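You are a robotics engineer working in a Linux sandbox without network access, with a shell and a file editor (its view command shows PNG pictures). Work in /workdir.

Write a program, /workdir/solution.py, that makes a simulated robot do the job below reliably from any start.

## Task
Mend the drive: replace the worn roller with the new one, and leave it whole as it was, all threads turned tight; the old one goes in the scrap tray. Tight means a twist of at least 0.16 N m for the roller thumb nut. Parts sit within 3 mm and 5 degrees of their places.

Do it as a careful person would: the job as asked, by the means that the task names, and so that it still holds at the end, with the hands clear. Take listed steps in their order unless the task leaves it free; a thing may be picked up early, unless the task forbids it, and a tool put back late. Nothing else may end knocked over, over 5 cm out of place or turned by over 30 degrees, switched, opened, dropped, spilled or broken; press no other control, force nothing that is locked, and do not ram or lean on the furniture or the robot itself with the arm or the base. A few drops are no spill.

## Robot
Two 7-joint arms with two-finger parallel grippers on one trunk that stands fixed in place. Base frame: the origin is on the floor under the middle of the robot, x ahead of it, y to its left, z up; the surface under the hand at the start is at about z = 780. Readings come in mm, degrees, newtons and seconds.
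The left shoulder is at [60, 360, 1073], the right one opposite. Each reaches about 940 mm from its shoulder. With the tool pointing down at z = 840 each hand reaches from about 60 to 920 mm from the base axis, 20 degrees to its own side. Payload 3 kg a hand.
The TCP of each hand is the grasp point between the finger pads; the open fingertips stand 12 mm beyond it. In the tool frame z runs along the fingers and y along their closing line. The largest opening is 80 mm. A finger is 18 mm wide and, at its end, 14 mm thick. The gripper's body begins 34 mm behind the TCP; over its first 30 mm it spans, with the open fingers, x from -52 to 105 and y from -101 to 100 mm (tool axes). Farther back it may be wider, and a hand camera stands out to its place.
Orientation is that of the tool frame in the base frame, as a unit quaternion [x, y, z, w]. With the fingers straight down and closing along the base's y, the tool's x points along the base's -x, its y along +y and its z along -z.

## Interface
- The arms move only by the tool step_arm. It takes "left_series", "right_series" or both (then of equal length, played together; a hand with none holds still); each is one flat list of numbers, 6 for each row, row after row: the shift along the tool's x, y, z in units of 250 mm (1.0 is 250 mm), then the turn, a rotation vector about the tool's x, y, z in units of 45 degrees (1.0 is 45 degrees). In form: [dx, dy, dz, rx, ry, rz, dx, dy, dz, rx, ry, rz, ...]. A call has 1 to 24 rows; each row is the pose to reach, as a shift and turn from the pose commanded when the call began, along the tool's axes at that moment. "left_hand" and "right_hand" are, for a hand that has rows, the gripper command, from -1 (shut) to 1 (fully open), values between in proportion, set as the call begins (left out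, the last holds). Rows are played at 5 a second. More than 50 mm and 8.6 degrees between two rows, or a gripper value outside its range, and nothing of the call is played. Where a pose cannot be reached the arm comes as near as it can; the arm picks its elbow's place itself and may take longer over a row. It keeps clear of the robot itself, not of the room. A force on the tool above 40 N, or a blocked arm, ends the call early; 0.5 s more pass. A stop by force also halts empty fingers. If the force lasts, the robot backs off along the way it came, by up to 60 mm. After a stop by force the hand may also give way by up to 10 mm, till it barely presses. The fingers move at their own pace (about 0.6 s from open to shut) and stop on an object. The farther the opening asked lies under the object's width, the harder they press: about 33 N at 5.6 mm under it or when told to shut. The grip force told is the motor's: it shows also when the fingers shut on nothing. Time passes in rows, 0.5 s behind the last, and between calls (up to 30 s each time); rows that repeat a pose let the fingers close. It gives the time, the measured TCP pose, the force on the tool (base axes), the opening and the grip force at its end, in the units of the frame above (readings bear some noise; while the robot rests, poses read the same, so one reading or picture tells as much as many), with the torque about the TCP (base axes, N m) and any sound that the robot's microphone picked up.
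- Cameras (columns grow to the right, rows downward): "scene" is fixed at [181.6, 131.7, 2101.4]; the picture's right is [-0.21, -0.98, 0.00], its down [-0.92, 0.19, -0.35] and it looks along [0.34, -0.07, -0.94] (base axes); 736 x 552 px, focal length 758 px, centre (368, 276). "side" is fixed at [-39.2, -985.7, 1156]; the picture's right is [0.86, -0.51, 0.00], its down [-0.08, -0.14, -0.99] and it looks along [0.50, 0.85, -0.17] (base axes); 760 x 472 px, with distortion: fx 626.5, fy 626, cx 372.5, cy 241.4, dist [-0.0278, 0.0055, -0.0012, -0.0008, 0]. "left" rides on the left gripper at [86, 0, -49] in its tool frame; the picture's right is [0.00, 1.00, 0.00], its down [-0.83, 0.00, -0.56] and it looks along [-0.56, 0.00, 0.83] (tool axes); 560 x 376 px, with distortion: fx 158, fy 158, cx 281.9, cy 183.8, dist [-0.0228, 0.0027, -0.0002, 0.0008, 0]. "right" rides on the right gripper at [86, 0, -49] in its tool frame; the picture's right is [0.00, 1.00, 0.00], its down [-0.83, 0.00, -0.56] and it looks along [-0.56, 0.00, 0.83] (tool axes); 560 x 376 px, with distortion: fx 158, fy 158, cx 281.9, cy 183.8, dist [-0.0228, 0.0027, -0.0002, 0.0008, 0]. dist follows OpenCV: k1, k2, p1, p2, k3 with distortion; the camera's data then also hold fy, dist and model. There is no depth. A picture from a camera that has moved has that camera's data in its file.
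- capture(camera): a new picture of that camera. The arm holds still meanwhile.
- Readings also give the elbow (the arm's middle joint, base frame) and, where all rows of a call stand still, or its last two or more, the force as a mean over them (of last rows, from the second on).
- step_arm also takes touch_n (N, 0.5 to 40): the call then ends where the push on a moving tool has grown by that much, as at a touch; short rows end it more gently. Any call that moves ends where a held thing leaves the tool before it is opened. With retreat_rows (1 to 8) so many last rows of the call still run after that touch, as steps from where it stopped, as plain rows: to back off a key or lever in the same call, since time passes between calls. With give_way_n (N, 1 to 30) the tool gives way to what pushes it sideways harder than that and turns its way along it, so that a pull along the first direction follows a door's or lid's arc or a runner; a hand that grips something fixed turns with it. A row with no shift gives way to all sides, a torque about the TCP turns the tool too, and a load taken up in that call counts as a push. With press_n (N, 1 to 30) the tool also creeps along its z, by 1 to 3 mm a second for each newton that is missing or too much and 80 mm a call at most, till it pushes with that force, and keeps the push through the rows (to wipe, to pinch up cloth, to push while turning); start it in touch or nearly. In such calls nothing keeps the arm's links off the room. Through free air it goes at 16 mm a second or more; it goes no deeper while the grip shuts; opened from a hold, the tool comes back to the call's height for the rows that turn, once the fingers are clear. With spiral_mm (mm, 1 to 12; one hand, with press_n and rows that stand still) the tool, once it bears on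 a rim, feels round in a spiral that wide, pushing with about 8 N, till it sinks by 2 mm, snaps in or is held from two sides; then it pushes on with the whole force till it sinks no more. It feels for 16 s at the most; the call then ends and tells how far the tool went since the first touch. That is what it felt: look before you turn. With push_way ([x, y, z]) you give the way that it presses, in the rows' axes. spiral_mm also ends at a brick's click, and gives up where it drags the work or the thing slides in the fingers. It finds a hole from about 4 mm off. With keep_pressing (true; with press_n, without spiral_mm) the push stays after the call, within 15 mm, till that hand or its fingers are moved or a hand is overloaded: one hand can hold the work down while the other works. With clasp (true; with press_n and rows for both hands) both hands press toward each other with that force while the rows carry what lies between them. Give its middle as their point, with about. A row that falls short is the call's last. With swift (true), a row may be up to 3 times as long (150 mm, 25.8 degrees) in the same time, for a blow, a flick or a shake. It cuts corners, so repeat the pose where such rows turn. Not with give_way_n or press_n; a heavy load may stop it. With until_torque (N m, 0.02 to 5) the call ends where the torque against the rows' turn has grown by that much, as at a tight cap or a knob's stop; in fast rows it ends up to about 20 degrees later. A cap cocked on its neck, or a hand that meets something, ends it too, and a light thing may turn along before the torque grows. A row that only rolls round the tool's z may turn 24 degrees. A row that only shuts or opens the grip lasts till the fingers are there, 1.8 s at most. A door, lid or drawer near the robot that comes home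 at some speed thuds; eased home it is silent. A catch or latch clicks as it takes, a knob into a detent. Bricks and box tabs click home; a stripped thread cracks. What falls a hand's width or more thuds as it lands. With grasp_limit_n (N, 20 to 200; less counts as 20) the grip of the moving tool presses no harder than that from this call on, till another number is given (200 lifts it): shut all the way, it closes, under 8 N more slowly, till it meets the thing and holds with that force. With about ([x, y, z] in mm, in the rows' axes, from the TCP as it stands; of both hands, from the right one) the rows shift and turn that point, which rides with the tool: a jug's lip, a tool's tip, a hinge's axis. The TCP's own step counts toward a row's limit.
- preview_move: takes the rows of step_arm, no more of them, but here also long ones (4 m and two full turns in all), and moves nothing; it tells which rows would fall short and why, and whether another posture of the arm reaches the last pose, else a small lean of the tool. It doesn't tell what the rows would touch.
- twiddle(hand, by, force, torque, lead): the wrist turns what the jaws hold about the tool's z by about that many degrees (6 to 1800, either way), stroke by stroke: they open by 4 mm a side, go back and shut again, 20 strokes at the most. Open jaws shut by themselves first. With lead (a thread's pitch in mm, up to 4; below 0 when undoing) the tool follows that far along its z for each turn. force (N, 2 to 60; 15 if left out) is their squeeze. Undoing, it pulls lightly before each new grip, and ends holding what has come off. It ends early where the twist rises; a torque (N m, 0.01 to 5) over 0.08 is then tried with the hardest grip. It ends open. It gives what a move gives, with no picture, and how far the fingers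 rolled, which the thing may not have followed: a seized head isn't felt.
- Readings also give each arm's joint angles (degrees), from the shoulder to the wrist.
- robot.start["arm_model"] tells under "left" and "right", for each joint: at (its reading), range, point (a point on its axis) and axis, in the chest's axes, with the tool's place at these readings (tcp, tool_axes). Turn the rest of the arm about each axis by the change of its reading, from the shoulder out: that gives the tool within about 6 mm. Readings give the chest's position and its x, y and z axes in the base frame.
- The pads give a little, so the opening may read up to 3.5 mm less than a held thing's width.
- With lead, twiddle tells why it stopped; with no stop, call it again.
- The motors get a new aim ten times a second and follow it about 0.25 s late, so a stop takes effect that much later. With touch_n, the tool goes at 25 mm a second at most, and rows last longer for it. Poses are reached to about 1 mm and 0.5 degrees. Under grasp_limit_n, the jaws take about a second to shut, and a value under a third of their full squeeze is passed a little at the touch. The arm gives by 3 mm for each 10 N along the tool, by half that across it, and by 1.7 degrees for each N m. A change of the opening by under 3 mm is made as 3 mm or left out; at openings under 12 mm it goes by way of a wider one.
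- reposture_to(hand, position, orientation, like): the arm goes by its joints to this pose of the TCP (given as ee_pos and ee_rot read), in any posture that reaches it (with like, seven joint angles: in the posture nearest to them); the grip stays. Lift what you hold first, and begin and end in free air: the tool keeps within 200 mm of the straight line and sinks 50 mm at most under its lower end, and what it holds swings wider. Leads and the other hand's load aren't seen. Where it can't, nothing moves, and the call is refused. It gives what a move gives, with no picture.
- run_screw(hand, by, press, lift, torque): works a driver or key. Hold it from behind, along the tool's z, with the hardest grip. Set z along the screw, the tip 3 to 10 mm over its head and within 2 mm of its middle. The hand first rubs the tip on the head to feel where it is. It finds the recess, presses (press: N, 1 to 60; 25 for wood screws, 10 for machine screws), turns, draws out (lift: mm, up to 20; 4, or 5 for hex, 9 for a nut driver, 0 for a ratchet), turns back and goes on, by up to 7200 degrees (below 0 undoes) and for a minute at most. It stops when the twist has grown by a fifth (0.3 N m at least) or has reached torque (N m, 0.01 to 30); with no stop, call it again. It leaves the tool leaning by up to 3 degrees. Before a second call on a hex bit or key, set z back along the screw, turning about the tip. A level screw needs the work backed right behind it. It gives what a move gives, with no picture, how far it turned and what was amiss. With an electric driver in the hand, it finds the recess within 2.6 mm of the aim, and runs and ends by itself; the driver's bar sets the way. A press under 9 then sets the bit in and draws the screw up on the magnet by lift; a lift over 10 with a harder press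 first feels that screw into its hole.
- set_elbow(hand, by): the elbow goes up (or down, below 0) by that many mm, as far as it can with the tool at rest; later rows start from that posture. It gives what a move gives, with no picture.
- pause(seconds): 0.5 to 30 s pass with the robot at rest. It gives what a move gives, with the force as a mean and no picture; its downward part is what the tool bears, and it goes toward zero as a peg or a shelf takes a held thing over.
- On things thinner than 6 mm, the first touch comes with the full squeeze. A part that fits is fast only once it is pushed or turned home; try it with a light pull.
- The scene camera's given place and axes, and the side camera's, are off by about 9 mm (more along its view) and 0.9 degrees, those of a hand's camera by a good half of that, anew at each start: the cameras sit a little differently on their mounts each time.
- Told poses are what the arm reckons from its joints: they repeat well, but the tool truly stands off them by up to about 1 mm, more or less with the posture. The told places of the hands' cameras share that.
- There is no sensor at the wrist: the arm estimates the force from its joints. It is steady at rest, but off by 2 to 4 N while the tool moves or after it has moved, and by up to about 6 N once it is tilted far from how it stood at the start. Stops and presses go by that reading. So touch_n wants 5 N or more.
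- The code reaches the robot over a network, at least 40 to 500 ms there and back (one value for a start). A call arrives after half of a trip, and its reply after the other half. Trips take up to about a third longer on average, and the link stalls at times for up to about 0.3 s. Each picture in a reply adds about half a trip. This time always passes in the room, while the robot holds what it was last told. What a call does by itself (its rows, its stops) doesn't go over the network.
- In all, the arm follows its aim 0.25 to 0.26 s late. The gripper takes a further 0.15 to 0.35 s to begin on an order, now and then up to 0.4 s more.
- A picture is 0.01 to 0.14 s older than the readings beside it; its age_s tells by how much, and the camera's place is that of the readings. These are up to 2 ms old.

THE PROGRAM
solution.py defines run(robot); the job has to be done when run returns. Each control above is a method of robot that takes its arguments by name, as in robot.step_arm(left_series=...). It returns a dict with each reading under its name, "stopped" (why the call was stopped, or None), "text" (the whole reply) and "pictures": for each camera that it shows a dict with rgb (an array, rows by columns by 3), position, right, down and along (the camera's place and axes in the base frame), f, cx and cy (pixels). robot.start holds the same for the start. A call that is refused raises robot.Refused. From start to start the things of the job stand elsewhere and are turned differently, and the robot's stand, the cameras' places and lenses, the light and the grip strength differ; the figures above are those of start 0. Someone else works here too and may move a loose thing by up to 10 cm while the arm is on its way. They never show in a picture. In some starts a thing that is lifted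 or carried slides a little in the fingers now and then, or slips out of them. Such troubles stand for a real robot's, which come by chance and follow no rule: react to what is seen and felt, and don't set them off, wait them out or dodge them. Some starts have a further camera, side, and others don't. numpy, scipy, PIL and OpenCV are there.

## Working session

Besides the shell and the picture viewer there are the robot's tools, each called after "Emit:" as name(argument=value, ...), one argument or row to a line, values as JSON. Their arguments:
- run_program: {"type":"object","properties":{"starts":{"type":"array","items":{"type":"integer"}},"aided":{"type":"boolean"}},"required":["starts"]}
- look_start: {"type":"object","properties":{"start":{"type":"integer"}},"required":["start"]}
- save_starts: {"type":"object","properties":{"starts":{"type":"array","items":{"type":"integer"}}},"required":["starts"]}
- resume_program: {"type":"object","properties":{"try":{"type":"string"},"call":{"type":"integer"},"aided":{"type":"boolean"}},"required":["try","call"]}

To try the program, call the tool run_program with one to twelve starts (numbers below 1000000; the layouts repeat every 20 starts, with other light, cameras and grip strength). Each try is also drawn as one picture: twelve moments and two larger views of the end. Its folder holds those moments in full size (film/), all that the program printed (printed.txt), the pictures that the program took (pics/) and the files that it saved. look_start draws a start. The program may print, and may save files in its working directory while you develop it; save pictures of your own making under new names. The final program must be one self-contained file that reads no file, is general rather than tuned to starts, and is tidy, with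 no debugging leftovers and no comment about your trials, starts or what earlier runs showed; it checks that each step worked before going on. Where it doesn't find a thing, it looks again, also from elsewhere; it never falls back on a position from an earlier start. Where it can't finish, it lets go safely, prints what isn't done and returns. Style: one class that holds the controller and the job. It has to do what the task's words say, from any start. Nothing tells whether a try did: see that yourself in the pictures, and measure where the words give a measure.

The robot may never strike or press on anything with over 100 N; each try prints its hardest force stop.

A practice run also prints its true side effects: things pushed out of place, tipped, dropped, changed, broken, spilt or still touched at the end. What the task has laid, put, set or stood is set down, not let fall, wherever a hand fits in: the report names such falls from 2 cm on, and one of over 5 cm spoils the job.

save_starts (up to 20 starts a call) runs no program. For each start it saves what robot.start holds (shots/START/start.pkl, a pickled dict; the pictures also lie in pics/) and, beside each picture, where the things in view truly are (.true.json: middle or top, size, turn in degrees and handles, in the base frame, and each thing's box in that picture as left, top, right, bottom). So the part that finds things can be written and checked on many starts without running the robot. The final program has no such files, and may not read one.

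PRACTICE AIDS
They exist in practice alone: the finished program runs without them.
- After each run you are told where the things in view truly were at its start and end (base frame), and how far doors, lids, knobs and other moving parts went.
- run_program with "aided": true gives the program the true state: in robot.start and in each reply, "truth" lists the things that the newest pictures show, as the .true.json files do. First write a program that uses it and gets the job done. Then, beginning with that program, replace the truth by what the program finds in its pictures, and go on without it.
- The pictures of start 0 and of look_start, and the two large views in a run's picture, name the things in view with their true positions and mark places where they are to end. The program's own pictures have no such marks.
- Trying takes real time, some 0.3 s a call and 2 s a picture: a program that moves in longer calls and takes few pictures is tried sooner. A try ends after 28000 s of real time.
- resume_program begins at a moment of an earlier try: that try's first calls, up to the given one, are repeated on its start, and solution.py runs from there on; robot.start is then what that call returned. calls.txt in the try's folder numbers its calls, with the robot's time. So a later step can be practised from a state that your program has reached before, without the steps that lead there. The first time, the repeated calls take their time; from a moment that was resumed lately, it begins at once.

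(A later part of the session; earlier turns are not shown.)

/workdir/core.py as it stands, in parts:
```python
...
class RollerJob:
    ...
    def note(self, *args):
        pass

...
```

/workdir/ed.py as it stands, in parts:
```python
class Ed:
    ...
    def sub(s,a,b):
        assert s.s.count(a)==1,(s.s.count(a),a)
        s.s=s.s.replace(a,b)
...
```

```bash
cd /workdir && sed -n 420,800p core.py
```

```text
        def model(values):
            for view in views:
                view.pose = view.told @ frame(start[:3] + values[:3], start[3:] + values[3:6])
            return [placed(outline, moved(keeper, values[6:9], values[9] * UP))] * len(views)

        spread = [5, 5, 10, 0.3, 0.3, 0.3, place_spread, place_spread, height_spread, 3]
        tries = [self.solve(views, model, spread, (*wide, 3, 2, 2, 1.5, 1.5)) for wide in ((4,), (8, 6, 4), (14, 12, 10, 8, 6, 4))]
        values, support = max(tries, key=second)
        model(values)
        self.mount[self.hand] = start + values[:6]
        return moved(keeper, values[6:9], values[9] * UP), support

    # Finding things

    def colour_map(self, view, name):
        """How well each pixel in sight has one of the named colours, from 0 to 1."""
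        if not view.maps:
            r, g, b = np.moveaxis(np.log(view.rgb + 6), -1, 0)
            green = ramp(g - np.maximum(r, b), 0.06, 0.18)
            level = np.log(view.rgb.mean(axis=2) + 6)
            light = level - np.median(level[green > 0.9] if (green > 0.9).any() else level)
            grey = (1 - green) * ramp(np.abs(r - b), 0.36, 0.2)
            warm = ramp(r - g, 0.65, 0.5)
            maps = {"bench": green,
                    "yellow": ramp(g - b, 0.35, 0.6) * ramp(r - g, -0.12, 0) * warm,
                    "blue": ramp(b - np.maximum(r, g), 0.12, 0.32),
                    "red": ramp(r - g, 0.45, 0.7),
                    "rust": ramp(r - b, 0.14, 0.32) * ramp(r - g, 0.02, 0.14) * ramp(g - b, 0.6, 0.4) * warm,
                    "pale": grey * ramp(light, 0.15, 0.6),
                    "dark": grey * ramp(light, 0.8, -0.3)}
            view.maps = {key: (image * view.open).astype(np.float32) for key, image in maps.items()}
        return view.maps[name]

    def scan(self, views, part, grid, levels):
        """Level poses on a grid at which the part's colour fills its shape, the best first.

        levels: heights of the part's middle, each with the cells where it can be at that height.
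        """
        step = np.linalg.norm(grid[1, 0] - grid[0, 0])
        angles = [0] if is_round(part) else range(-90, 90, 6)
        kernels = [stencil(part, step, angle)[1].astype(np.float32) for angle in angles]
        best, found = np.zeros(grid.shape[:2]), np.zeros((*grid.shape[:2], 2))
        for z, allowed in levels:
            pixels = [self.project(view, grid + (z + part.size[2] / 2) * UP) for view in views]
            colour = sum(self.sample(self.colour_map(view, part.colour), at) for view, at in zip(views, pixels))
            sight = sum(self.sample(view.open, at) for view, at in zip(views, pixels))
            colour /= np.maximum(0.7 * sight + 0.3 * len(views), 1)
            for angle, kernel in zip(angles, kernels):
                response = cv2.filter2D(colour, -1, kernel, borderType=cv2.BORDER_CONSTANT) * allowed
                found[response > best] = z, angle
                best = np.maximum(best, response)
        poses = []
        while len(poses) < 4 and best.max() > 0.1:
            index = np.unravel_index(np.argmax(best), best.shape)
            poses.append(frame(grid[index] + found[index][0] * UP, found[index][1] * UP))
            best[np.linalg.norm(grid - grid[index], axis=-1) < 0.6 * part.size[0]] = 0
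        return poses

    def floor(self, points):
        """Height of the drive's body or the bench under points, leaving out the shaft."""
        x, y, _ = np.moveaxis(apply(inv(self.drive), points), -1, 0)
        tops = [top * ((x > x0) & (x < x1) & (y > y0) & (y < y1)) for x0, x1, y0, y1, top in DRIVE[:-1]]
        return self.bench + np.max(tops, axis=0)

    def rest_height(self, part, pose):
        """The height at which the part's middle would be if it lay flat at this place."""
        if part is TRAY:
            return self.bench + part.size[2] / 2
        if self.is_on_shaft(pose):
            return self.bench + part.seat
        return self.floor(pose[:3, 3]) + part.size[2] / 2 + (TRAY_FLOOR if self.is_in_tray(pose) else 0)

    def search(self, views, part, place, span, step):
        """Likely poses of a part round a place, at the heights where it can rest there."""
        grid = mesh(place[0] + np.arange(-span[0], span[0], step), place[1] + np.arange(-span[1], span[1], step))
        if part is TRAY:
            return self.scan(views, part, grid, [(self.bench + part.size[2] / 2, True)])
        floor = self.floor(grid).astype(np.float32)
        highest = cv2.dilate(floor, np.ones((int(part.size[1] / step),) * 2, np.uint8)) + 26
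        deepest = cv2.erode(floor, np.ones((3, 3), np.uint8)) + part.size[2] / 2 - 4
        in_zone = apply(inv(self.drive), grid)[..., 0] < BACK + 50
        for name, other in self.where.items():
            if name not in (part.name, TRAY.name) and not self.is_on_shaft(other):
                in_zone &= np.linalg.norm(grid[..., :2] - other[:2, 3], axis=-1) > 16
        levels = [(z, in_zone & (z > deepest) & (z < highest)) for z in self.bench + part.size[2] / 2 + np.arange(0, 100, 5)]
        return self.scan(views, part, grid, [level for level in levels if level[1].any()])

    def shows_colour(self, views, part, pose):
        """How well the part's colour fills its face at this pose, and ends at its contour."""
        grid, weights = stencil(part, 2)
        sums = np.zeros((2, 2))
        for view in views:
            face = np.sign((view.pose[:3, 3] - pose[:3, 3]) @ pose[:3, 2])
            pixels = self.project(view, apply(pose, grid + face * part.size[2] / 2 * UP))
            seen = np.array([self.sample(image, pixels) for image in (self.colour_map(view, part.colour), view.open)])
            sums += [(seen * np.maximum(sign * weights, 0)).sum(axis=(1, 2)) for sign in (1, -1)]
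        inside, outside = sums[:, 0] / np.maximum(sums[:, 1], 0.6)
        return inside * (1 - 0.4 * outside)

    def stands_out(self, views, part, pose):
        """How well the part's silhouette at this pose hides the bench, with bench all round it."""
        sums = np.zeros((2, 3))
        for view in views:
            points = self.project(view, apply(pose, part.outline[:, 0]))
            hull = cv2.convexHull(points.astype(np.float32))[:, 0]
            sides = np.roll(hull, 1, axis=0) - hull
            middle, share = points.mean(axis=0), np.linalg.norm(sides, axis=1) / cv2.arcLength(hull, True)
            pixels = middle + np.multiply.outer([0.6, 0.85, 1.2], hull + sides / 2 - middle)
            sums += [self.sample(image, pixels) @ share for image in (self.colour_map(view, "bench"), view.open)]
        bench = sums[0] / np.maximum(sums[1], 0.6)
        return ramp(bench[:2].mean(), 0.6, 0.2) * ramp(bench[2], 0.2, 0.8)

    def shows_collar(self, views, pose):
        """Whether the thumb nut, with its knob as at this pose, has its brass collar on the upper side."""
        ring = apply(pose, circle(6.3, KNOB + np.copysign(KNOB + NUT.size[2] / 2, pose[2, 2]), 1)[:, 0])
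        return np.mean([self.sample(self.colour_map(view, "yellow"), self.project(view, ring)) for view in views]) > 0.35

    def measure(self, views, part, guess, reaches=(5, 4, 3, 2, 2, 1.5, 1.5)):
        """Fit a part from a guess, lying flat if that explains the edges as well. Returns the pose and its evidence."""
        pose, support = self.fit(views, part, guess, (4, 4, 15, 5), reaches)
        if part is NUT and self.shows_collar(views, pose) != (pose[2, 2] < 0):
            pose, support = self.fit(views, part, pose @ frame(2 * KNOB * UP) @ DOWN, (2, 2, 5, 5), (3, 2, 1.5, 1.5))
        if lean_of(pose) < 20:
            level, level_support = self.fit(views, part, levelled(pose), (3, 3, 0.01, 3), (3, 2, 2, 1.5, 1.5))
            rest = self.rest_height(part, level)
            if abs(level[2, 3] - rest) < 3:
                level, level_support = self.fit(views, part, at_height(level, rest), (3, 0.4, 0.01, 3), (2, 1.5, 1.5))
            if level_support > (0.85 if abs(level[2, 3] - rest) < 2 else 0.95) * support:
                pose, support = levelled(level), level_support
        pose = pose @ DOWN if pose[2, 2] < 0 and part is not NUT else pose
        floor = self.floor(pose[:3, 3] + mesh([-2, 2], [-2, 2])).min()
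        if floor < self.bench + 10 and lean_of(pose) > 25:
            does_rest = -3 < lowest(part, pose) - self.bench < 8
            return pose, does_rest * support * np.sqrt(self.stands_out(views, part, pose))
        is_sunk = pose[2, 3] < floor + part.size[2] / 2 - 5
        return pose, 0.0 if is_sunk else support * np.sqrt(self.shows_colour(views, part, pose))

    def lies_flat(self, part, pose):
        return lean_of(pose) < 1 and abs(pose[2, 3] - self.rest_height(part, pose)) < 3

    def tumble(self, views, part, guesses):
        """The best find among guesses that are each tried leaning every way."""
        chance, finds = np.random.default_rng(0), [self.measure(views, part, guess) for guess in guesses]
        for guess, lean, turn in product(guesses, (20, 45, 68, 90), range(0, 360, 30 if is_round(part) else 90)):
            pose = moved(guess, chance.normal(0, 1.5, 3), lean * (guess @ spin(turn))[:3, 0])
            sunk = self.floor(guess[:3, 3]) - lowest(part, pose)
            finds.append(self.measure(views, part, moved(pose, max(sunk, 0) * UP), (8, 6, 4, 3, 2, 2, 1.5)))
        for _ in range(25):
            pose, _ = max(finds, key=second)
            finds.append(self.measure(views, part, moved(pose, chance.normal(0, 3, 3), chance.normal(0, 10, 3))))
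        return max(finds, key=second)

    def glance(self, views, part, place):
        """Poses of a part on a wide stretch round a place, with their evidence, the best first."""
        guesses = self.search(views, part, place, (210, 340), 2.5) + [frame(place)]
        return sorted((self.measure(views, part, guess) for guess in guesses), key=second, reverse=True)

    def inspect(self, part, pose, hand, is_thorough):
        """Look closely at a place. A part that doesn't lie flat has to show the same from another side too."""
        for _ in range(3):
            self.use(hand or self.choose_hand(pose))
            facing = self.jaw_heading(part, self.hand) if self.is_on_shaft(pose) else 0
            views = [self.look(pose[:3, 3], facing, ahead) for ahead in (0, 70)]
            guesses = self.search(views, part, pose[:3, 3], (120, 160), 2) + [pose]
            expected, (pose, evidence) = pose, max((self.measure(views, part, guess) for guess in guesses), key=second)
            is_plain = self.lies_flat(part, pose) and evidence > part.proof
            if not is_plain and part is not TRAY and (is_thorough or evidence > 0.7 * part.proof):
                pose, evidence = self.tumble(views, part, guesses if is_thorough else [pose])
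            self.note("seen", part, pose, evidence)
            if evidence < 0.8 * part.proof:
                return None
            if apart(pose, expected) < 30:
                if not is_plain:
                    views = [self.look(pose[:3, 3], facing - 80 * SIDE[self.hand], ahead) for ahead in (70, 0)] + views
                    pose, evidence = max(self.measure(views, part, pose), self.measure(views, part, pose, (8, 6, 4, 3, 2, 1.5)), key=second)
                    self.note("again", part, pose, evidence)
                return (pose, views) if evidence > part.proof else None
        return None

    def places_to_look(self, part):
        """Where the part was last, then what looks like it from high over the bench; then all that more thoroughly."""
        places = [self.where[part.name]] if part.name in self.where else []
        yield from ((place, False) for place in places)
        for turn in (0, -80):
            for x, y in ((40, -60), (60, -300), (60, 200)):
                station = self.drive @ frame((x, y, 0))
                self.use(self.choose_hand(station))
                views = [self.look(station[:3, 3], turn * SIDE[self.hand], ahead, 240) for ahead in (-30, 70)]
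                for pose, evidence in self.glance(views, part, station[:3, 3])[:2]:
                    self.note("far", part, pose, evidence)
                    if evidence > 0.4 * part.proof:
                        places.append(pose)
                    if evidence > 0.9 * part.proof:
                        yield pose, False
            while places:
                yield places.pop(0), True

    def locate(self, part, hand=None):
        """Find a part and measure it from close by. Returns its pose and the pictures."""
        for pose, is_thorough in self.places_to_look(part):
            found = self.inspect(part, pose, hand, is_thorough)
            if found:
                self.where[part.name] = found[0]
                return found
        raise GaveUp(f"the {part.name} was not found")

    def find_drive(self):
        """The rough pose of the fitted keeper: the yellow bar in the first pictures, or from over the bench."""
        def bars(view, place, span):
            grid = mesh(place[0] + np.arange(-span, span, 3), place[1] + np.arange(-1.6 * span, 1.6 * span, 3))
            return self.scan([view], KEEPER, grid, [(self.bench + KEEPER.seat, True)])

        def likeness(view, bar):
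            nut = moved(bar, (NUT.seat - KEEPER.seat) * UP)
            return self.shows_colour([view], KEEPER, bar) * (0.1 + self.shows_colour([view], NUT, nut))

        def overviews():
            yield at_start
            for x, y in ((620, 0), (560, -250), (620, 220), (480, 0)):
                yield [self.look((x, y), 0, 0, 330)]

        at_start = [self.view_of(self.state["pictures"][hand], hand) for hand in SIDE]
        self.hand = "left"
        self.stand_by()
        self.hand = "right"
        for views in overviews():
            found = [(likeness(view, bar), bar) for view in views for bar in bars(view, (640, 0), 280)]
            for _, bar in sorted(found, key=first, reverse=True)[:2]:
                view = self.look(bar[:3, 3], 0, 30, 310)
                score, bar = max([(likeness(view, near), near) for near in bars(view, bar[:3, 3], 100)] + [(0, bar)], key=first)
                self.note("bar", KEEPER, bar, score)
                if score > 0.25:
                    return bar
        raise GaveUp("the drive was not found")

    # Room for the gripper

    def obstacles(self, part):
        """Points on the tops of the drive, the tray's rim and the loose parts other than the given one."""
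        def top(pose, x0, x1, y0, y1, z):
            x, y = np.meshgrid(np.linspace(x0, x1, int(x1 - x0) // 5 + 2), np.linspace(y0, y1, int(y1 - y0) // 5 + 2))
            return apply(pose, np.c_[x.ravel(), y.ravel(), np.full(x.size, z)])

        points = [top(self.drive, *box) for box in DRIVE]
        points += [top(self.drive, BACK + z / 4, BACK + z / 4, -200, 450, z) for z in (10, 40, 70, 100)]
        points += [placed(other.outline, self.where[other.name])[:, 0] for other in PARTS if other is not part and other.name in self.where]
        return np.concatenate(points)

    def clearance(self, tool, opening, points):
        """Least distance from the gripper, as it comes down to this pose, to the points."""
        local = apply(inv(tool), points)
        local[:, 1] = np.abs(local[:, 1])
        inner = opening / 2
        solids = ((-9, 9, inner, inner + 14, FINGERTIP), (-11, 11, inner, inner + 22, -12),
                  (-11, 11, inner, inner + 32, -22), (-52, 105, 0, 101, -34))
        least = np.inf
        for x0, x1, y0, y1, z in solids:
            beyond = np.c_[np.maximum(x0 - local[:, 0], local[:, 0] - x1), np.maximum(y0 - local[:, 1], local[:, 1] - y1), local[:, 2] - z]
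            distance = np.linalg.norm(np.maximum(beyond, 0), axis=1) + np.minimum(beyond.max(axis=1), 0)
            least = min(least, distance.min())
        return least

    def merit(self, tool, opening, points):
        """How good a tool pose is: clear of things, within reach, upright and not rolled far."""
        roll = -SIDE[self.hand] * wrap(heading(tool), -SIDE[self.hand] * 70)
        body = apply(tool, [(x, y, -34) for x in (-52, 105) for y in (-101, 101)])[:, 2].min() - self.bench - 4
        room = min(self.clearance(tool, opening, points), body, 9)
        return (room + 8 * min(room - 1, 0) - 0.5 * max(self.stretch(tool) - REACH, 0)
                - 0.25 * lean_of(tool) - abs(roll) / 90 - max(-85 - roll, roll - 190, 0))

    def grips(self, part, pose):
        """Ways to hold a part with the jaws closing level: upright tool pose, the part's width there, and a cost."""
        if self.is_fitted(part, pose):
            facing = self.jaw_heading(part, self.hand)
            turns = [facing if is_round(part) else wrap(heading(pose) + 90, facing, 180)]
        else:
            along = np.degrees(np.arctan2(pose[1, 1], pose[0, 1]))
            turns = range(0, 360, 10) if is_round(part) else (along, along + 180)
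        slides = (0,) if is_round(part) or self.is_fitted(part, pose) else (0, -20, 20, -38, 38)
        for turn, slide in product(turns, slides):
            slant = abs(spin(turn)[:3, 1] @ pose[:3, 2])
            width = part.size[0] * np.sqrt(1 - min(slant, 1) ** 2) + part.size[2] * slant
            if slant < 0.55 or slant > 0.94:
                yield frame(apply(pose, (0, slide, 0)), turn * UP) @ DOWN, width, 8 * min(slant, np.sqrt(1.001 - slant ** 2)) + 0.1 * abs(slide)

    def plan_grip(self, part, pose):
        """The best tool pose to take a part, the opening and the part's width. Grips that have missed count for less."""
        points, plans = self.obstacles(part), []
        gaps = [part.gap] if self.is_fitted(part, pose) else (8, 3)
        rises = [part.rise] if lean_of(pose) < 1 else (4, 8)
        for (upright, width, cost), lean, rise in product(self.grips(part, pose), (0, -8, -16, 8, 16), rises):
            tool = moved(upright @ frame(turn=(0, lean, 0)), (rise + 9 * abs(np.sin(np.radians(lean)))) * UP)
            tool = at_height(tool, max(tool[2, 3], self.bench + FINGERTIP + 0.5))
            missed = sum(apart(tool, miss) < 6 and abs(wrap(heading(tool) - heading(miss), 0, 180)) < 25 for miss in self.misses)
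            for gap in gaps:
                merit = self.merit(tool, width + 2 * gap, points) + 0.3 * gap - cost - 0.3 * rise - 10 * missed
                plans.append((merit, tool, width + 2 * gap, width))
        if not plans:
            raise GaveUp(f"the {part.name} lies so that the jaws cannot take it")
        return max(plans, key=first)[1:]

    def jaw_heading(self, part, hand):
        """On the drive the jaws close across the keeper, and along it for the round parts."""
        return heading(self.drive) + (-90 * SIDE[hand] if part is KEEPER else 0)

    def plan_rest(self, part, place):
        """The best tool pose to rest the held part on a place, as level as the hand can hold it."""
        points, plans = self.obstacles(part), []
        for turn, most in product((0, 180) if part is KEEPER else range(0, 360, 10), (30, 20)):
            tool = place @ spin(turn) @ inv(self.grasp)
            slant = -tilt(tool) * max(1 - most / max(lean_of(tool), 1), 0)
            pose = moved(place @ spin(turn), 0, slant)
            sunk = place[2, 3] - part.size[2] / 2 - lowest(part, pose)
            tool = moved(pose, max(sunk, 0) * UP) @ inv(self.grasp)
            plans.append((self.merit(tool, self.width + 8, points) - 0.4 * lean_of(pose), tool))
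        return max(plans, key=first)[1]

    def free_spot(self, part, views):
        """A pose for a part on bare bench beside the drive, within the reach of the right hand."""
        grid = mesh(np.arange(-160, 220, 2.0), np.arange(-460, 460, 2.0))
        spots = apply(self.drive, grid)
        home = self.drive @ frame((20, 220 * SIDE[self.hand], 0))
        views = [*views, self.look(home[:3, 3], 0, 40, 220)]
        bare = np.max([self.sample(self.colour_map(view, "bench"), self.project(view, spots)) for view in views], axis=0) > 0.5
        bare = cv2.morphologyEx(bare.astype(np.uint8), cv2.MORPH_CLOSE, np.ones((2, 2), np.uint8))
        bare[self.floor(spots) > self.bench] = 0
        room = 2 * cv2.distanceTransform(np.pad(bare, 1), cv2.DIST_L2, 5)[1:-1, 1:-1]
        if part is KEEPER:
            room = cv2.erode(room, np.ones((1, 41), np.uint8))
        cost = np.hypot(grid[..., 0] - 10, 0.6 * (grid[..., 1] + 190)) + 8 * np.maximum(50 - room, 0)
        cost += 5 * np.maximum((190 if part is KEEPER else 150) - np.hypot(0.8 * grid[..., 0], grid[..., 1]), 0)
        cost += 5 * np.maximum(grid[..., 0] - BACK + 110, 0)
        for hand in {"right", self.hand}:
            spare = REACH - np.linalg.norm(spots + 220 * UP - self.shoulder(hand), axis=-1)
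            cost += 30 * np.maximum(-spare, 0) + np.maximum(60 - spare, 0)
        cost[room < 28] = np.inf
        if np.isinf(cost.min()):
            raise GaveUp(f"there is no free place on the bench for the {part.name}")
        return self.drive @ frame(grid[np.unravel_index(np.argmin(cost), cost.shape)] + part.size[2] / 2 * UP)

    # Handling parts

    def seat(self, part):
        return self.seats.get(WORN.name if part is NEW else part.name, self.drive @ frame(part.seat * UP))

    def is_on_shaft(self, pose):
        return apart(pose, self.drive) < 4 and pose[2, 3] < self.bench + STUD_TOP + 6

    def is_fitted(self, part, pose):
        askew = 0 if is_round(part) else max(abs(wrap(heading(pose) - heading(self.drive), 0, 180)), lean_of(pose))
        return apart(pose, self.drive) < 2.5 and abs(pose[2, 3] - self.bench - part.seat) < (2 if part is NUT else 3) and askew < 3

    def is_in_tray(self, pose):
        return TRAY.name in self.where and (np.abs(apply(inv(self.where[TRAY.name]), pose[:3, 3])) < [46, 51, 14]).all()

    def holds(self):
        return abs(self.reading("grip_width") - self.width) < 3 and self.reading("grip_force") > 8

    def let_go(self):
        """Open a little and draw the hand up. A part that was held is to be sought where it left the hand."""
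        if self.held:
            self.where[self.held.name] = self.tool() @ self.grasp
            self.jaws(self.width + 2 * self.held.gap + 1)
        elif self.reading("grip_force") > 8:
            self.jaws(self.reading("grip_width") + 8)
        self.held = None
        self.rise()

    def pick(self, part, pose, views):
        """Take a part, and note how it sits in the jaws. Returns whether it is held."""
        tool, opening, width = self.plan_grip(part, pose)
        self.note("plan", part, tool, opening)
        self.misses.append(tool)
        hover = moved(tool, (part.size[2] + 10) * UP)
        is_cramped = self.clearance(hover, opening, self.obstacles(part)) < 6
        if self.travel(hover) or self.move(hover, step=25, opening=opening, **({"touch_n": 10} if is_cramped else {})):
            return False
        lean_spread = 0.01 if lean_of(pose) < 1 else 3
        view = self.snap(opening)
        seen, support = self.fit([views[-1], view], part, pose, (3, 0.4 if self.lies_flat(part, pose) else 3, lean_spread, 3))
```

```bash
cd /workdir && sed -n 800,1200p core.py; cat build.py; ls
```

```text
        seen, support = self.fit([views[-1], view], part, pose, (3, 0.4 if self.lies_flat(part, pose) else 3, lean_spread, 3))
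        self.note("hover", part, seen, support)
        if apart(seen, pose) > 3 or (lean_of(pose) < 30 and self.shows_colour([view], part, seen) < 0.2):
            self.note("moved", part, seen, self.shows_colour([view], part, seen))
            return False
        is_turned = not is_round(part) and lean_of(pose) < 1
        tool = moved(tool, seen[:3, 3] - pose[:3, 3], is_turned * wrap(heading(seen) - heading(pose)) * UP)
        if not self.move(tool, step=5, touch_n=10):
            self.settle(tool, 0.7)
        if self.tool()[2, 3] > tool[2, 3] + 3.5:
            return False
        self.jaws(0)
        self.width = self.reading("grip_width")
        if not -5 - lean_of(pose) / 5 < self.width - width < 2 + lean_of(pose) / 5 or self.width < 4:
            return False
        self.trust_reading(1.0)
        held, support = self.fit([self.snap()], part, seen, (1.5, 0.05, lean_spread, 3))
        self.note("held", part, held, support)
        if self.is_fitted(part, seen) and self.hand == "right":
            self.seats.setdefault(part.name, at_height(seen, self.bench + part.seat))
        self.held, self.grasp = part, inv(self.tool()) @ (held if held[2, 2] >= 0 else held @ DOWN)
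        self.misses.pop()
        return True

    def over(self, tool):
        """A tool pose at the height for carrying: clear over the stud near the drive, and lower over the bench."""
        return at_height(tool, self.bench + np.interp(apart(tool, self.drive), (125, 190), (TRAVEL, LOW_TRAVEL)))

    def lift(self):
        """Draw the held part up, gently while it is on the drive. Returns whether it came."""
        aim = self.aim[self.hand]
        options = {"step": 5, "touch_n": 18} if apart(aim, self.drive) < 110 else {"step": 25}
        return not self.move(self.over(aim), **options) and self.holds()

    def carry(self, tool):
        """Take the held part over to a tool pose. To and from the shaft it crosses the drive in one straight stroke."""
        start = self.aim[self.hand]
        inner, outer = sorted((start, tool), key=lambda pose: apart(pose, self.drive))
        if apart(inner, self.drive) < 60:
            gate = moved(inner, (outer[:3, 3] - inner[:3, 3]) * min(120 / max(apart(inner, outer), 1), 1))
            route = [self.over(start), at_height(gate, self.bench + TRAVEL), self.over(tool)]
        else:
            route = [at_height(pose, self.bench + TRAVEL) for pose in (start, tool)]
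        return not self.move(*route) and self.holds()

    def lower(self, tool):
        """Bring the held part down to a tool pose, and on till it rests."""
        if not self.move(moved(tool, 20 * UP), step=25):
            self.move(moved(tool, -10 * UP), step=2.5, touch_n=7)

    def set_down(self, place):
        tool = self.plan_rest(self.held, place)
        if self.carry(tool):
            self.lower(tool)
        elif self.holds():
            self.rest_here()

    def rest_here(self):
        self.move(at_height(self.aim[self.hand], self.bench), step=3, touch_n=7)

    def turn_over(self):
        """Pass the held part to the other hand, which comes from the opposite side with its jaws crosswise."""
        giver, part = self.hand, self.held
        taker = "left" if giver == "right" else "right"

        def meet(hand, gap):
            place = (self.drive[0, 3], SIDE[hand] * (part.rise + gap), self.bench + HAND_OVER)
            return frame(place, (-88 * SIDE[hand], 0, 0)) @ spin(90 if hand == "right" else 0) @ DOWN

        if not (self.rise(HAND_OVER) or self.move(meet(giver, 0))) and self.holds():
            self.settle(meet(giver, 0))
            self.hand = taker
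            if not self.move(meet(taker, 50), opening=self.width + 20):
                self.settle(meet(taker, 50))
                self.move(meet(taker, 0), step=5, touch_n=10)
                self.jaws(0)
            self.note("handover")
            holder = giver
            if self.holds():
                holder, self.hand, self.grasp = taker, giver, frame(part.rise * UP) @ DOWN
            self.jaws(self.width + 20)
            self.move(meet(self.hand, 220))
            self.stand_by()
            self.straighten()
            self.hand = holder
        if self.holds() or lean_of(self.tool()) > 5:
            self.straighten()

    def in_hand(self):
        """The pose of the held part, which may have slid down in the jaws."""
        view, expected = self.snap(), self.tool() @ self.grasp
        fits = [self.fit([view], self.held, moved(expected, -slid * UP), (0.5, 3, 1, 1)) for slid in (-4, 0, 4, 8)]
        pose, support = max(fits, key=second)
        self.note("in hand", self.held, pose, support)
        return pose

    def put_on_shaft(self):
        """Thread the held part on the shaft and lower it to its seat, or the nut to the start of its thread."""
        part = self.held
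        goal = moved(self.seat(part), (THREAD_LENGTH if part is NUT else 0) * UP)
        turn = self.jaw_heading(part, self.hand) - heading(goal @ inv(self.grasp))
        tool = goal @ spin(180 * round(turn / 180) if part is KEEPER else turn) @ inv(self.grasp)
        if not self.carry(tool):
            return False
        self.settle(self.over(tool))
        self.move(moved(tool, -3 * UP), step=3, touch_n=8)
        for _ in range(4):
            if not self.holds():
                return False
            if self.in_hand()[2, 3] < goal[2, 3] + 2.5:
                return True
            self.play([self.aim[self.hand]] * 3, press_n=10, spiral_mm=3)
            self.note("spiral")
        return self.holds() and self.in_hand()[2, 3] < goal[2, 3] + 2.5

    # The thumb nut

    def turn_nut(self, angle, **options):
        """One round of strokes on the nut. Returns why it stopped, or ''."""
        self.state = self.robot.twiddle(hand=self.hand, by=angle, lead=float(np.sign(angle) * PITCH), force=25, **options)
        self.aim[self.hand] = self.tool()
        self.note("twiddle")
        return self.state["stopped"] or ""

    def square_up(self, facing=None):
        """Bring the open jaws upright and central round the nut. Returns whether the nut is on the stud."""
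        seat, view = self.seat(NUT), self.snap()
        fits = [self.fit([view], NUT, moved(seat, up * UP), (0.3, 2, 0.01, 1)) for up in (0, 2.5, 5, THREAD_LENGTH)]
        pose, support = max(fits, key=second)
        self.note("stud", NUT, pose, support)
        if support < 0.35:
            return False
        height = np.clip(pose[2, 3], seat[2, 3], seat[2, 3] + THREAD_LENGTH) + NUT.rise
        goal = frame((*seat[:2, 3], height), (heading(self.tool()) if facing is None else facing) * UP) @ DOWN
        if self.move(goal, step=10):
            return False
        self.settle(goal, 0.6)
        return True

    def unscrew(self):
        """Turn the gripped nut off its thread. Returns whether it has come off and is held."""
        for _ in range(6):
            if "come off" in self.turn_nut(-720):
                self.grasp = frame(NUT.rise * UP) @ DOWN
                return self.holds()
            if not self.square_up():
                break
        return False

    def twists(self, count):
        """The torque about the stud after each of some small turns in the tightening sense."""
        for _ in range(count):
            self.play([self.aim[self.hand] @ spin(5)] * 3)
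            yield self.reading("moment")[2]

    def is_tight(self):
        """Turn the nut on in a firm grip, and compare the twist with that of the same turn with open jaws."""
        if not self.square_up(40):
            return False
        idle = np.mean(list(self.twists(5))[1:])
        self.square_up(40)
        self.jaws(0)
        felt = [0.0]
        if self.holds():
            for twist in self.twists(12):
                felt.append(twist - idle)
                if min(felt[-2:]) > TIGHTEN_TO:
                    break
        self.jaws(NUT.size[0] + 2 * NUT.gap)
        self.note("twist %.2f %s" % (idle, np.round(felt, 2)))
        return min(felt[-2:]) > TIGHTEN_TO or np.mean(felt[-6:]) > TIGHT + 0.04

    def screw_on(self):
        """Run the nut down its thread. Returns whether it is tight."""
        for _ in range(7):
            stopped = self.turn_nut(720, torque=TIGHTEN_TO)
            if "torque" in stopped and self.is_tight():
                return True
            if not self.square_up():
                break
        return False

    # The job

    def note(self, *args):
        pass

    def survey(self):
        """Find the drive, and learn on it the bench's height and how both cameras sit."""
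        keeper = self.find_drive()
        self.use("right")
        keeper, views = self.learn_camera(keeper)
        self.drive = moved(keeper, -KEEPER.seat * UP)
        for part in (NUT, KEEPER, SPACER, WORN):
            self.where[part.name] = self.seat(part)
        for part in (NEW, TRAY):
            pose, evidence = self.glance(views[:3], part, keeper[:3, 3])[0]
            if evidence > 0.7 * part.proof:
                self.where[part.name] = pose
        self.use("left")
        self.learn_camera(keeper)

    def learn_camera(self, first_guess):
        """Look at the keeper from several sides, ever closer. The right hand also feels its height."""
        side, is_first = SIDE[self.hand], self.hand == "right"
        looks = [(0, 30, 240), (-90, 30, 220), (-40, 40, 160), (-90, 0, 125), (0, 70, 125), (70, 0, 125), (0, 0, 125)]
        for attempt in range(3):
            self.mount[self.hand], keeper, views = np.zeros(6), first_guess, []
            for turn, ahead, height in looks:
                views.append(self.look(keeper[:3, 3], side * (turn - 15 * attempt), ahead, height))
                keeper, support = self.calibrate(views, keeper, *((6, 0.5) if is_first else (0.5, 0.01)))
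                self.note("calibrated", KEEPER, keeper, support)
            if is_first and support > 0.4:
                keeper = at_height(keeper, self.touch_nut(keeper[:3, 3]) - NUT.size[2] - KEEPER.size[2] / 2)
            keeper, support = self.calibrate(views, keeper, 2, 0.01)
            self.note("calibrated", KEEPER, keeper, support)
            if support > 0.62 and (is_first or apart(keeper, first_guess) < 3.5):
                return keeper, views
        raise GaveUp("the drive could not be measured")

    def touch_nut(self, place):
        """Height of the nut's top, felt with the shut fingers."""
        over = frame((*place[:2], self.bench + 125)) @ DOWN
        self.travel(over)
        self.jaws(0)
        if not self.move(moved(over, -35 * UP), step=2, touch_n=7):
            raise GaveUp("the thumb nut was not felt")
        self.move(moved(self.tool(), -3 * UP), step=1.5)
        top = self.tool()[2, 3] - FINGERTIP
        self.move(over)
        return top

    def choose_hand(self, *places):
        """The hand that reaches all the places; the right one if both do."""
        need = {hand: max(self.stretch(frame(place[:3, 3]) @ DOWN, hand) for place in places) for hand in SIDE}
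        return self.hand if self.held else "right" if need["right"] < max(REACH, need["left"]) else "left"

    def park(self, part, pose, views):
        """Move a part to a free place on the bench."""
        spot = self.free_spot(part, views)
        if self.pick(part, pose, views):
            is_free = part is not NUT or not self.is_on_shaft(pose) or self.unscrew()
            if is_free and self.lift():
                self.set_down(spot)
        self.let_go()

    def take_off(self, part):
        """Move a part from the drive to the bench."""
        for _ in range(TRIES):
            pose, views = self.locate(part)
            if pose[2, 3] < self.bench + 22 and not self.is_in_tray(pose):
                return
            self.park(part, pose, views)
        raise GaveUp(f"the {part.name} could not be taken off")

    def scrap(self, part):
        """Lay a part in the scrap tray."""
        for _ in range(TRIES):
            tray, _ = self.locate(TRAY)
            pose, views = self.locate(part, self.choose_hand(tray, self.where[part.name]))
            if self.is_in_tray(pose):
                return
            inside = frame((TRAY_FLOOR + (part.size[2] - TRAY.size[2]) / 2) * UP)
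            if self.pick(part, pose, views) and self.lift() and self.carry(self.plan_rest(part, tray @ inside)):
                seen, evidence = self.measure([self.snap()], TRAY, tray)
                self.note("tray", TRAY, seen, evidence)
                if evidence > 0.7 * TRAY.proof and apart(seen, tray) < 4:
                    self.lower(self.plan_rest(part, tray @ inside))
                else:
                    self.set_down(self.locate(TRAY)[0] @ inside)
            self.let_go()
        raise GaveUp(f"the {part.name} could not be laid in the tray")

    def fit_on(self, part):
        """Put a part in its place on the shaft, and the nut tight."""
        is_done = part is not NUT
        for _ in range(TRIES):
            pose, views = self.locate(part)
            if is_done and self.is_fitted(part, pose):
                return
            if pose[2, 2] < -0.99:
                if self.pick(part, pose, views) and self.lift():
                    self.turn_over()
                    if self.holds():
                        self.set_down(self.free_spot(part, views))
            elif part is NUT and self.is_on_shaft(pose) and lean_of(pose) < 4 and pose[2, 3] < self.seat(NUT)[2, 3] + THREAD_LENGTH + 2:
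                is_done = self.pick(part, pose, views) and self.screw_on()
            elif self.hand == "left" or lean_of(pose) > 1:
                self.park(part, pose, views)
            elif self.pick(part, pose, views) and self.lift():
                if self.put_on_shaft():
                    is_done = part is not NUT or self.screw_on()
                elif self.holds() and self.lift():
                    self.set_down(self.free_spot(part, views))
            self.let_go()
        raise GaveUp(f"the {part.name} could not be fitted")

    def withdraw(self):
        """Rest whatever is still held, and take the hands away."""
        if self.held and self.holds() and self.lift():
            try:
                self.set_down(self.free_spot(self.held, []))
            except GaveUp:
                self.rest_here()
        self.let_go()
        self.stand_by()

    def run(self):
        steps = [("find the drive", self.survey)]
        steps += [(f"take off the {part.name}", partial(self.take_off, part)) for part in (NUT, KEEPER, SPACER)]
        steps += [("lay the worn roller in the scrap tray", partial(self.scrap, WORN))]
        steps += [(f"fit the {part.name}", partial(self.fit_on, part)) for part in (NEW, SPACER, KEEPER, NUT)]
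        try:
            while steps:
                steps[0][1]()
                steps.pop(0)
            print("The new roller is fitted, the thumb nut is tight and the worn roller lies in the scrap tray.")
        except (GaveUp, self.robot.Refused) as trouble:
            print(f"Stopped: {trouble}. Not done: {'; '.join(name for name, _ in steps)}.")
        self.withdraw()


def run(robot):
    RollerJob(robot).run()
import sys
src=open('core.py').read()
open('jobmod.py','w').write(src)
if '\ndef run(robot)' in src: src=src[:src.index('\ndef run(robot)')]
extra=open(sys.argv[1]).read() if len(sys.argv)>1 else ''
open('solution.py','w').write(src+'\n'+open('dev/aid.py').read()+extra)
build.py
core.py
dev
dropstat.py
ed.py
geo.py
jobmod.py
lg.py
logm.py
mont.py
off.py
pics
runs
shots
solution.py
start0
summ.py
t1.py
t10.py
t11.py
t12.py
t2.py
t3.py
t4.py
t5.py
t6.py
t7.py
t8.py
t9.py
tr.py
v
vis.py
```

```bash
cd /workdir && cp core.py dev/core_v5.py && python - <<'E'
import re
s=open('core.py').read()
s=s.replace("    def note(self, *args):\n        pass\n\n","")
s=re.sub(r"^ *self\.note\(.*\)\n","",s,flags=re.M)
open('clean.py','w').write(s)
for i,l in enumerate(s.splitlines(),1):
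    if len(l)>120: print(i,len(l),l)
E
python -m pyflakes --version; python -m black --version; python -m pylint --version; cat ed.py; cat dev/aid.py
```

```text
140 122 HOLES = np.concatenate([circle(r, 4 * face, face, y=y) for face in (1, -1) for r, y in ((3.3, -49), (4.9, 0), (3.3, 49))])
146 128              outline=np.concatenate([disc(16, -2.5, 8.2, []), circle(3.8, 8.2, 1), circle(3.8, -8.5, -1), circle(9, -8.5, -1)]))
214 124         return frame(self.state[hand + "_ee_pos"], Rotation.from_quat(self.state[hand + "_ee_rot"]).as_rotvec(degrees=True))
231 122         """Go straight from pose to pose, rolling the way that the wrist allows. Returns why it stopped early, or None."""
276 121         """Point the tool down where it is, and bring the arm back to the kind of posture that it began in, if it can."""
279 129             self.state = self.robot.reposture_to(hand=self.hand, position=list(self.reading("ee_pos")), orientation=[0, 1, 0, 0],
427 131         tries = [self.solve(views, model, spread, (*wide, 3, 2, 2, 1.5, 1.5)) for wide in ((4,), (8, 6, 4), (14, 12, 10, 8, 6, 4))]
505 125         levels = [(z, in_zone & (z > deepest) & (z < highest)) for z in self.bench + part.size[2] / 2 + np.arange(0, 100, 5)]
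536 121         return np.mean([self.sample(self.colour_map(view, "yellow"), self.project(view, ring)) for view in views]) > 0.35
594 140                     pose, evidence = max(self.measure(views, part, pose), self.measure(views, part, pose, (8, 6, 4, 3, 2, 1.5)), key=second)
647 128                 score, bar = max([(likeness(view, near), near) for near in bars(view, bar[:3, 3], 100)] + [(0, bar)], key=first)
662 140         points += [placed(other.outline, self.where[other.name])[:, 0] for other in PARTS if other is not part and other.name in self.where]
674 139             beyond = np.c_[np.maximum(x0 - local[:, 0], local[:, 0] - x1), np.maximum(y0 - local[:, 1], local[:, 1] - y1), local[:, 2] - z]
700 144                 yield frame(apply(pose, (0, slide, 0)), turn * UP) @ DOWN, width, 8 * min(slant, np.sqrt(1.001 - slant ** 2)) + 0.1 * abs(slide)
703 121         """The best tool pose to take a part, the opening and the part's width. Grips that have missed count for less."""
710 129             missed = sum(apart(tool, miss) < 6 and abs(wrap(heading(tool) - heading(miss), 0, 180)) < 25 for miss in self.misses)
740 127         bare = np.max([self.sample(self.colour_map(view, "bench"), self.project(view, spots)) for view in views], axis=0) > 0.5
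767 131         return apart(pose, self.drive) < 2.5 and abs(pose[2, 3] - self.bench - part.seat) < (2 if part is NUT else 3) and askew < 3
795 126         seen, support = self.fit([views[-1], view], part, pose, (3, 0.4 if self.lies_flat(part, pose) else 3, lean_spread, 3))
908 122         self.state = self.robot.twiddle(hand=self.hand, by=angle, lead=float(np.sign(angle) * PITCH), force=25, **options)
1065 136             elif part is NUT and self.is_on_shaft(pose) and lean_of(pose) < 4 and pose[2, 3] < self.seat(NUT)[2, 3] + THREAD_LENGTH + 2:
class Ed:
    def __init__(s,f='core.py'): s.f=f; s.s=open(f).read()
    def sub(s,a,b):
        assert s.s.count(a)==1,(s.s.count(a),a)
        s.s=s.s.replace(a,b)
    def between(s,a,b,new):
        i=s.s.index(a); j=s.s.index(b,i) if b else len(s.s)
        s.s=s.s[:i]+new+s.s[j:]
    def save(s): open(s.f,'w').write(s.s)

import pickle, time
np.set_printoptions(suppress=True)
TN = {'thumb nut': 'roller thumb nut', 'keeper': 'roller keeper', 'spacer': 'roller spacer'}
class Dbg(RollerJob):
    def __init__(self, robot):
        super().__init__(robot); self.log = []; self.truth = {}; self.eat(robot.start); self.fresh = set()
    def eat(self, rep):
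        self.fresh = set()
        for t in rep.get('truth', []) or []:
            if 'centre' in t: self.truth[t['name']] = t; self.fresh.add(t['name'])
    def snap(self, opening=None):
        self.play([self.aim[self.hand]], opening)
        rep = self.robot.capture(camera=self.hand); self.eat(rep)
        p = rep['pictures'][self.hand]
        self.log.append(dict(pic=p, hand=self.hand, state={k: v for k, v in self.state.items() if k not in ('pictures', 'truth', 'arm_model')}, truth=dict(self.truth), fresh=set(self.fresh), mount={h: m.copy() for h, m in self.mount.items()}, drive=self.drive.copy(), where=dict(self.where), grasp=self.grasp, notes=[]))
        return self.view_of(p, self.hand)
    def true(self, part):
        return self.truth.get(TN.get(part.name, part.name))
    def play(self, poses, opening=None, **o):
        r = super().play(poses, opening, **o)
        if r and 'as much as was asked' not in r:
            m = ' '.join(map(str, ('   STOP t=%.0f' % self.state['time_s'], self.hand, self.reading('ee_pos'), self.reading('grip_width'), r[:110]))); print(m); open('notes.txt','a').write(m+'\n')
        return r
    def note(self, tag, part=None, pose=None, support=None):
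        s = '%4.0f #%d %s %s' % (self.state['time_s'], len(self.log)-1, self.hand[0], tag)
        if part is not None:
            t = self.true(part)
            s += ' %s %s h%.1f t%.1f q%.2f' % (part.name, pose[:3, 3].round(1), heading(pose), lean_of(pose), support)
            if t: s += ' | true %s %s %s' % (np.round(t['centre']).astype(int), t['yaw'], t['tilt'])
            if self.log: self.log[-1]['notes'].append((tag, part.name, pose, support))
        s += ' | tcp %s w%.1f' % (self.reading('ee_pos'), self.reading('grip_width'))
        if tag == 'calibrated': s += ' mount %s' % self.mount[self.hand].round(2)
        if tag in ('spiral', 'twiddle'): s += ' ' + str([l for l in self.state['text'].split('\n') if not l.startswith(('left', 'right', 'chest', 'time_s', 'stops so'))])[:260]
        open('notes.txt','a').write(s+'\n')
#AIDED
def run(robot):
    job = Dbg(robot)
    try:
        job.run()
    finally:
        pickle.dump(job.log, open('log.pkl', 'wb'))
python3.13: No module named pyflakes
python3.13: No module named black
python3.13: No module named pylint
```

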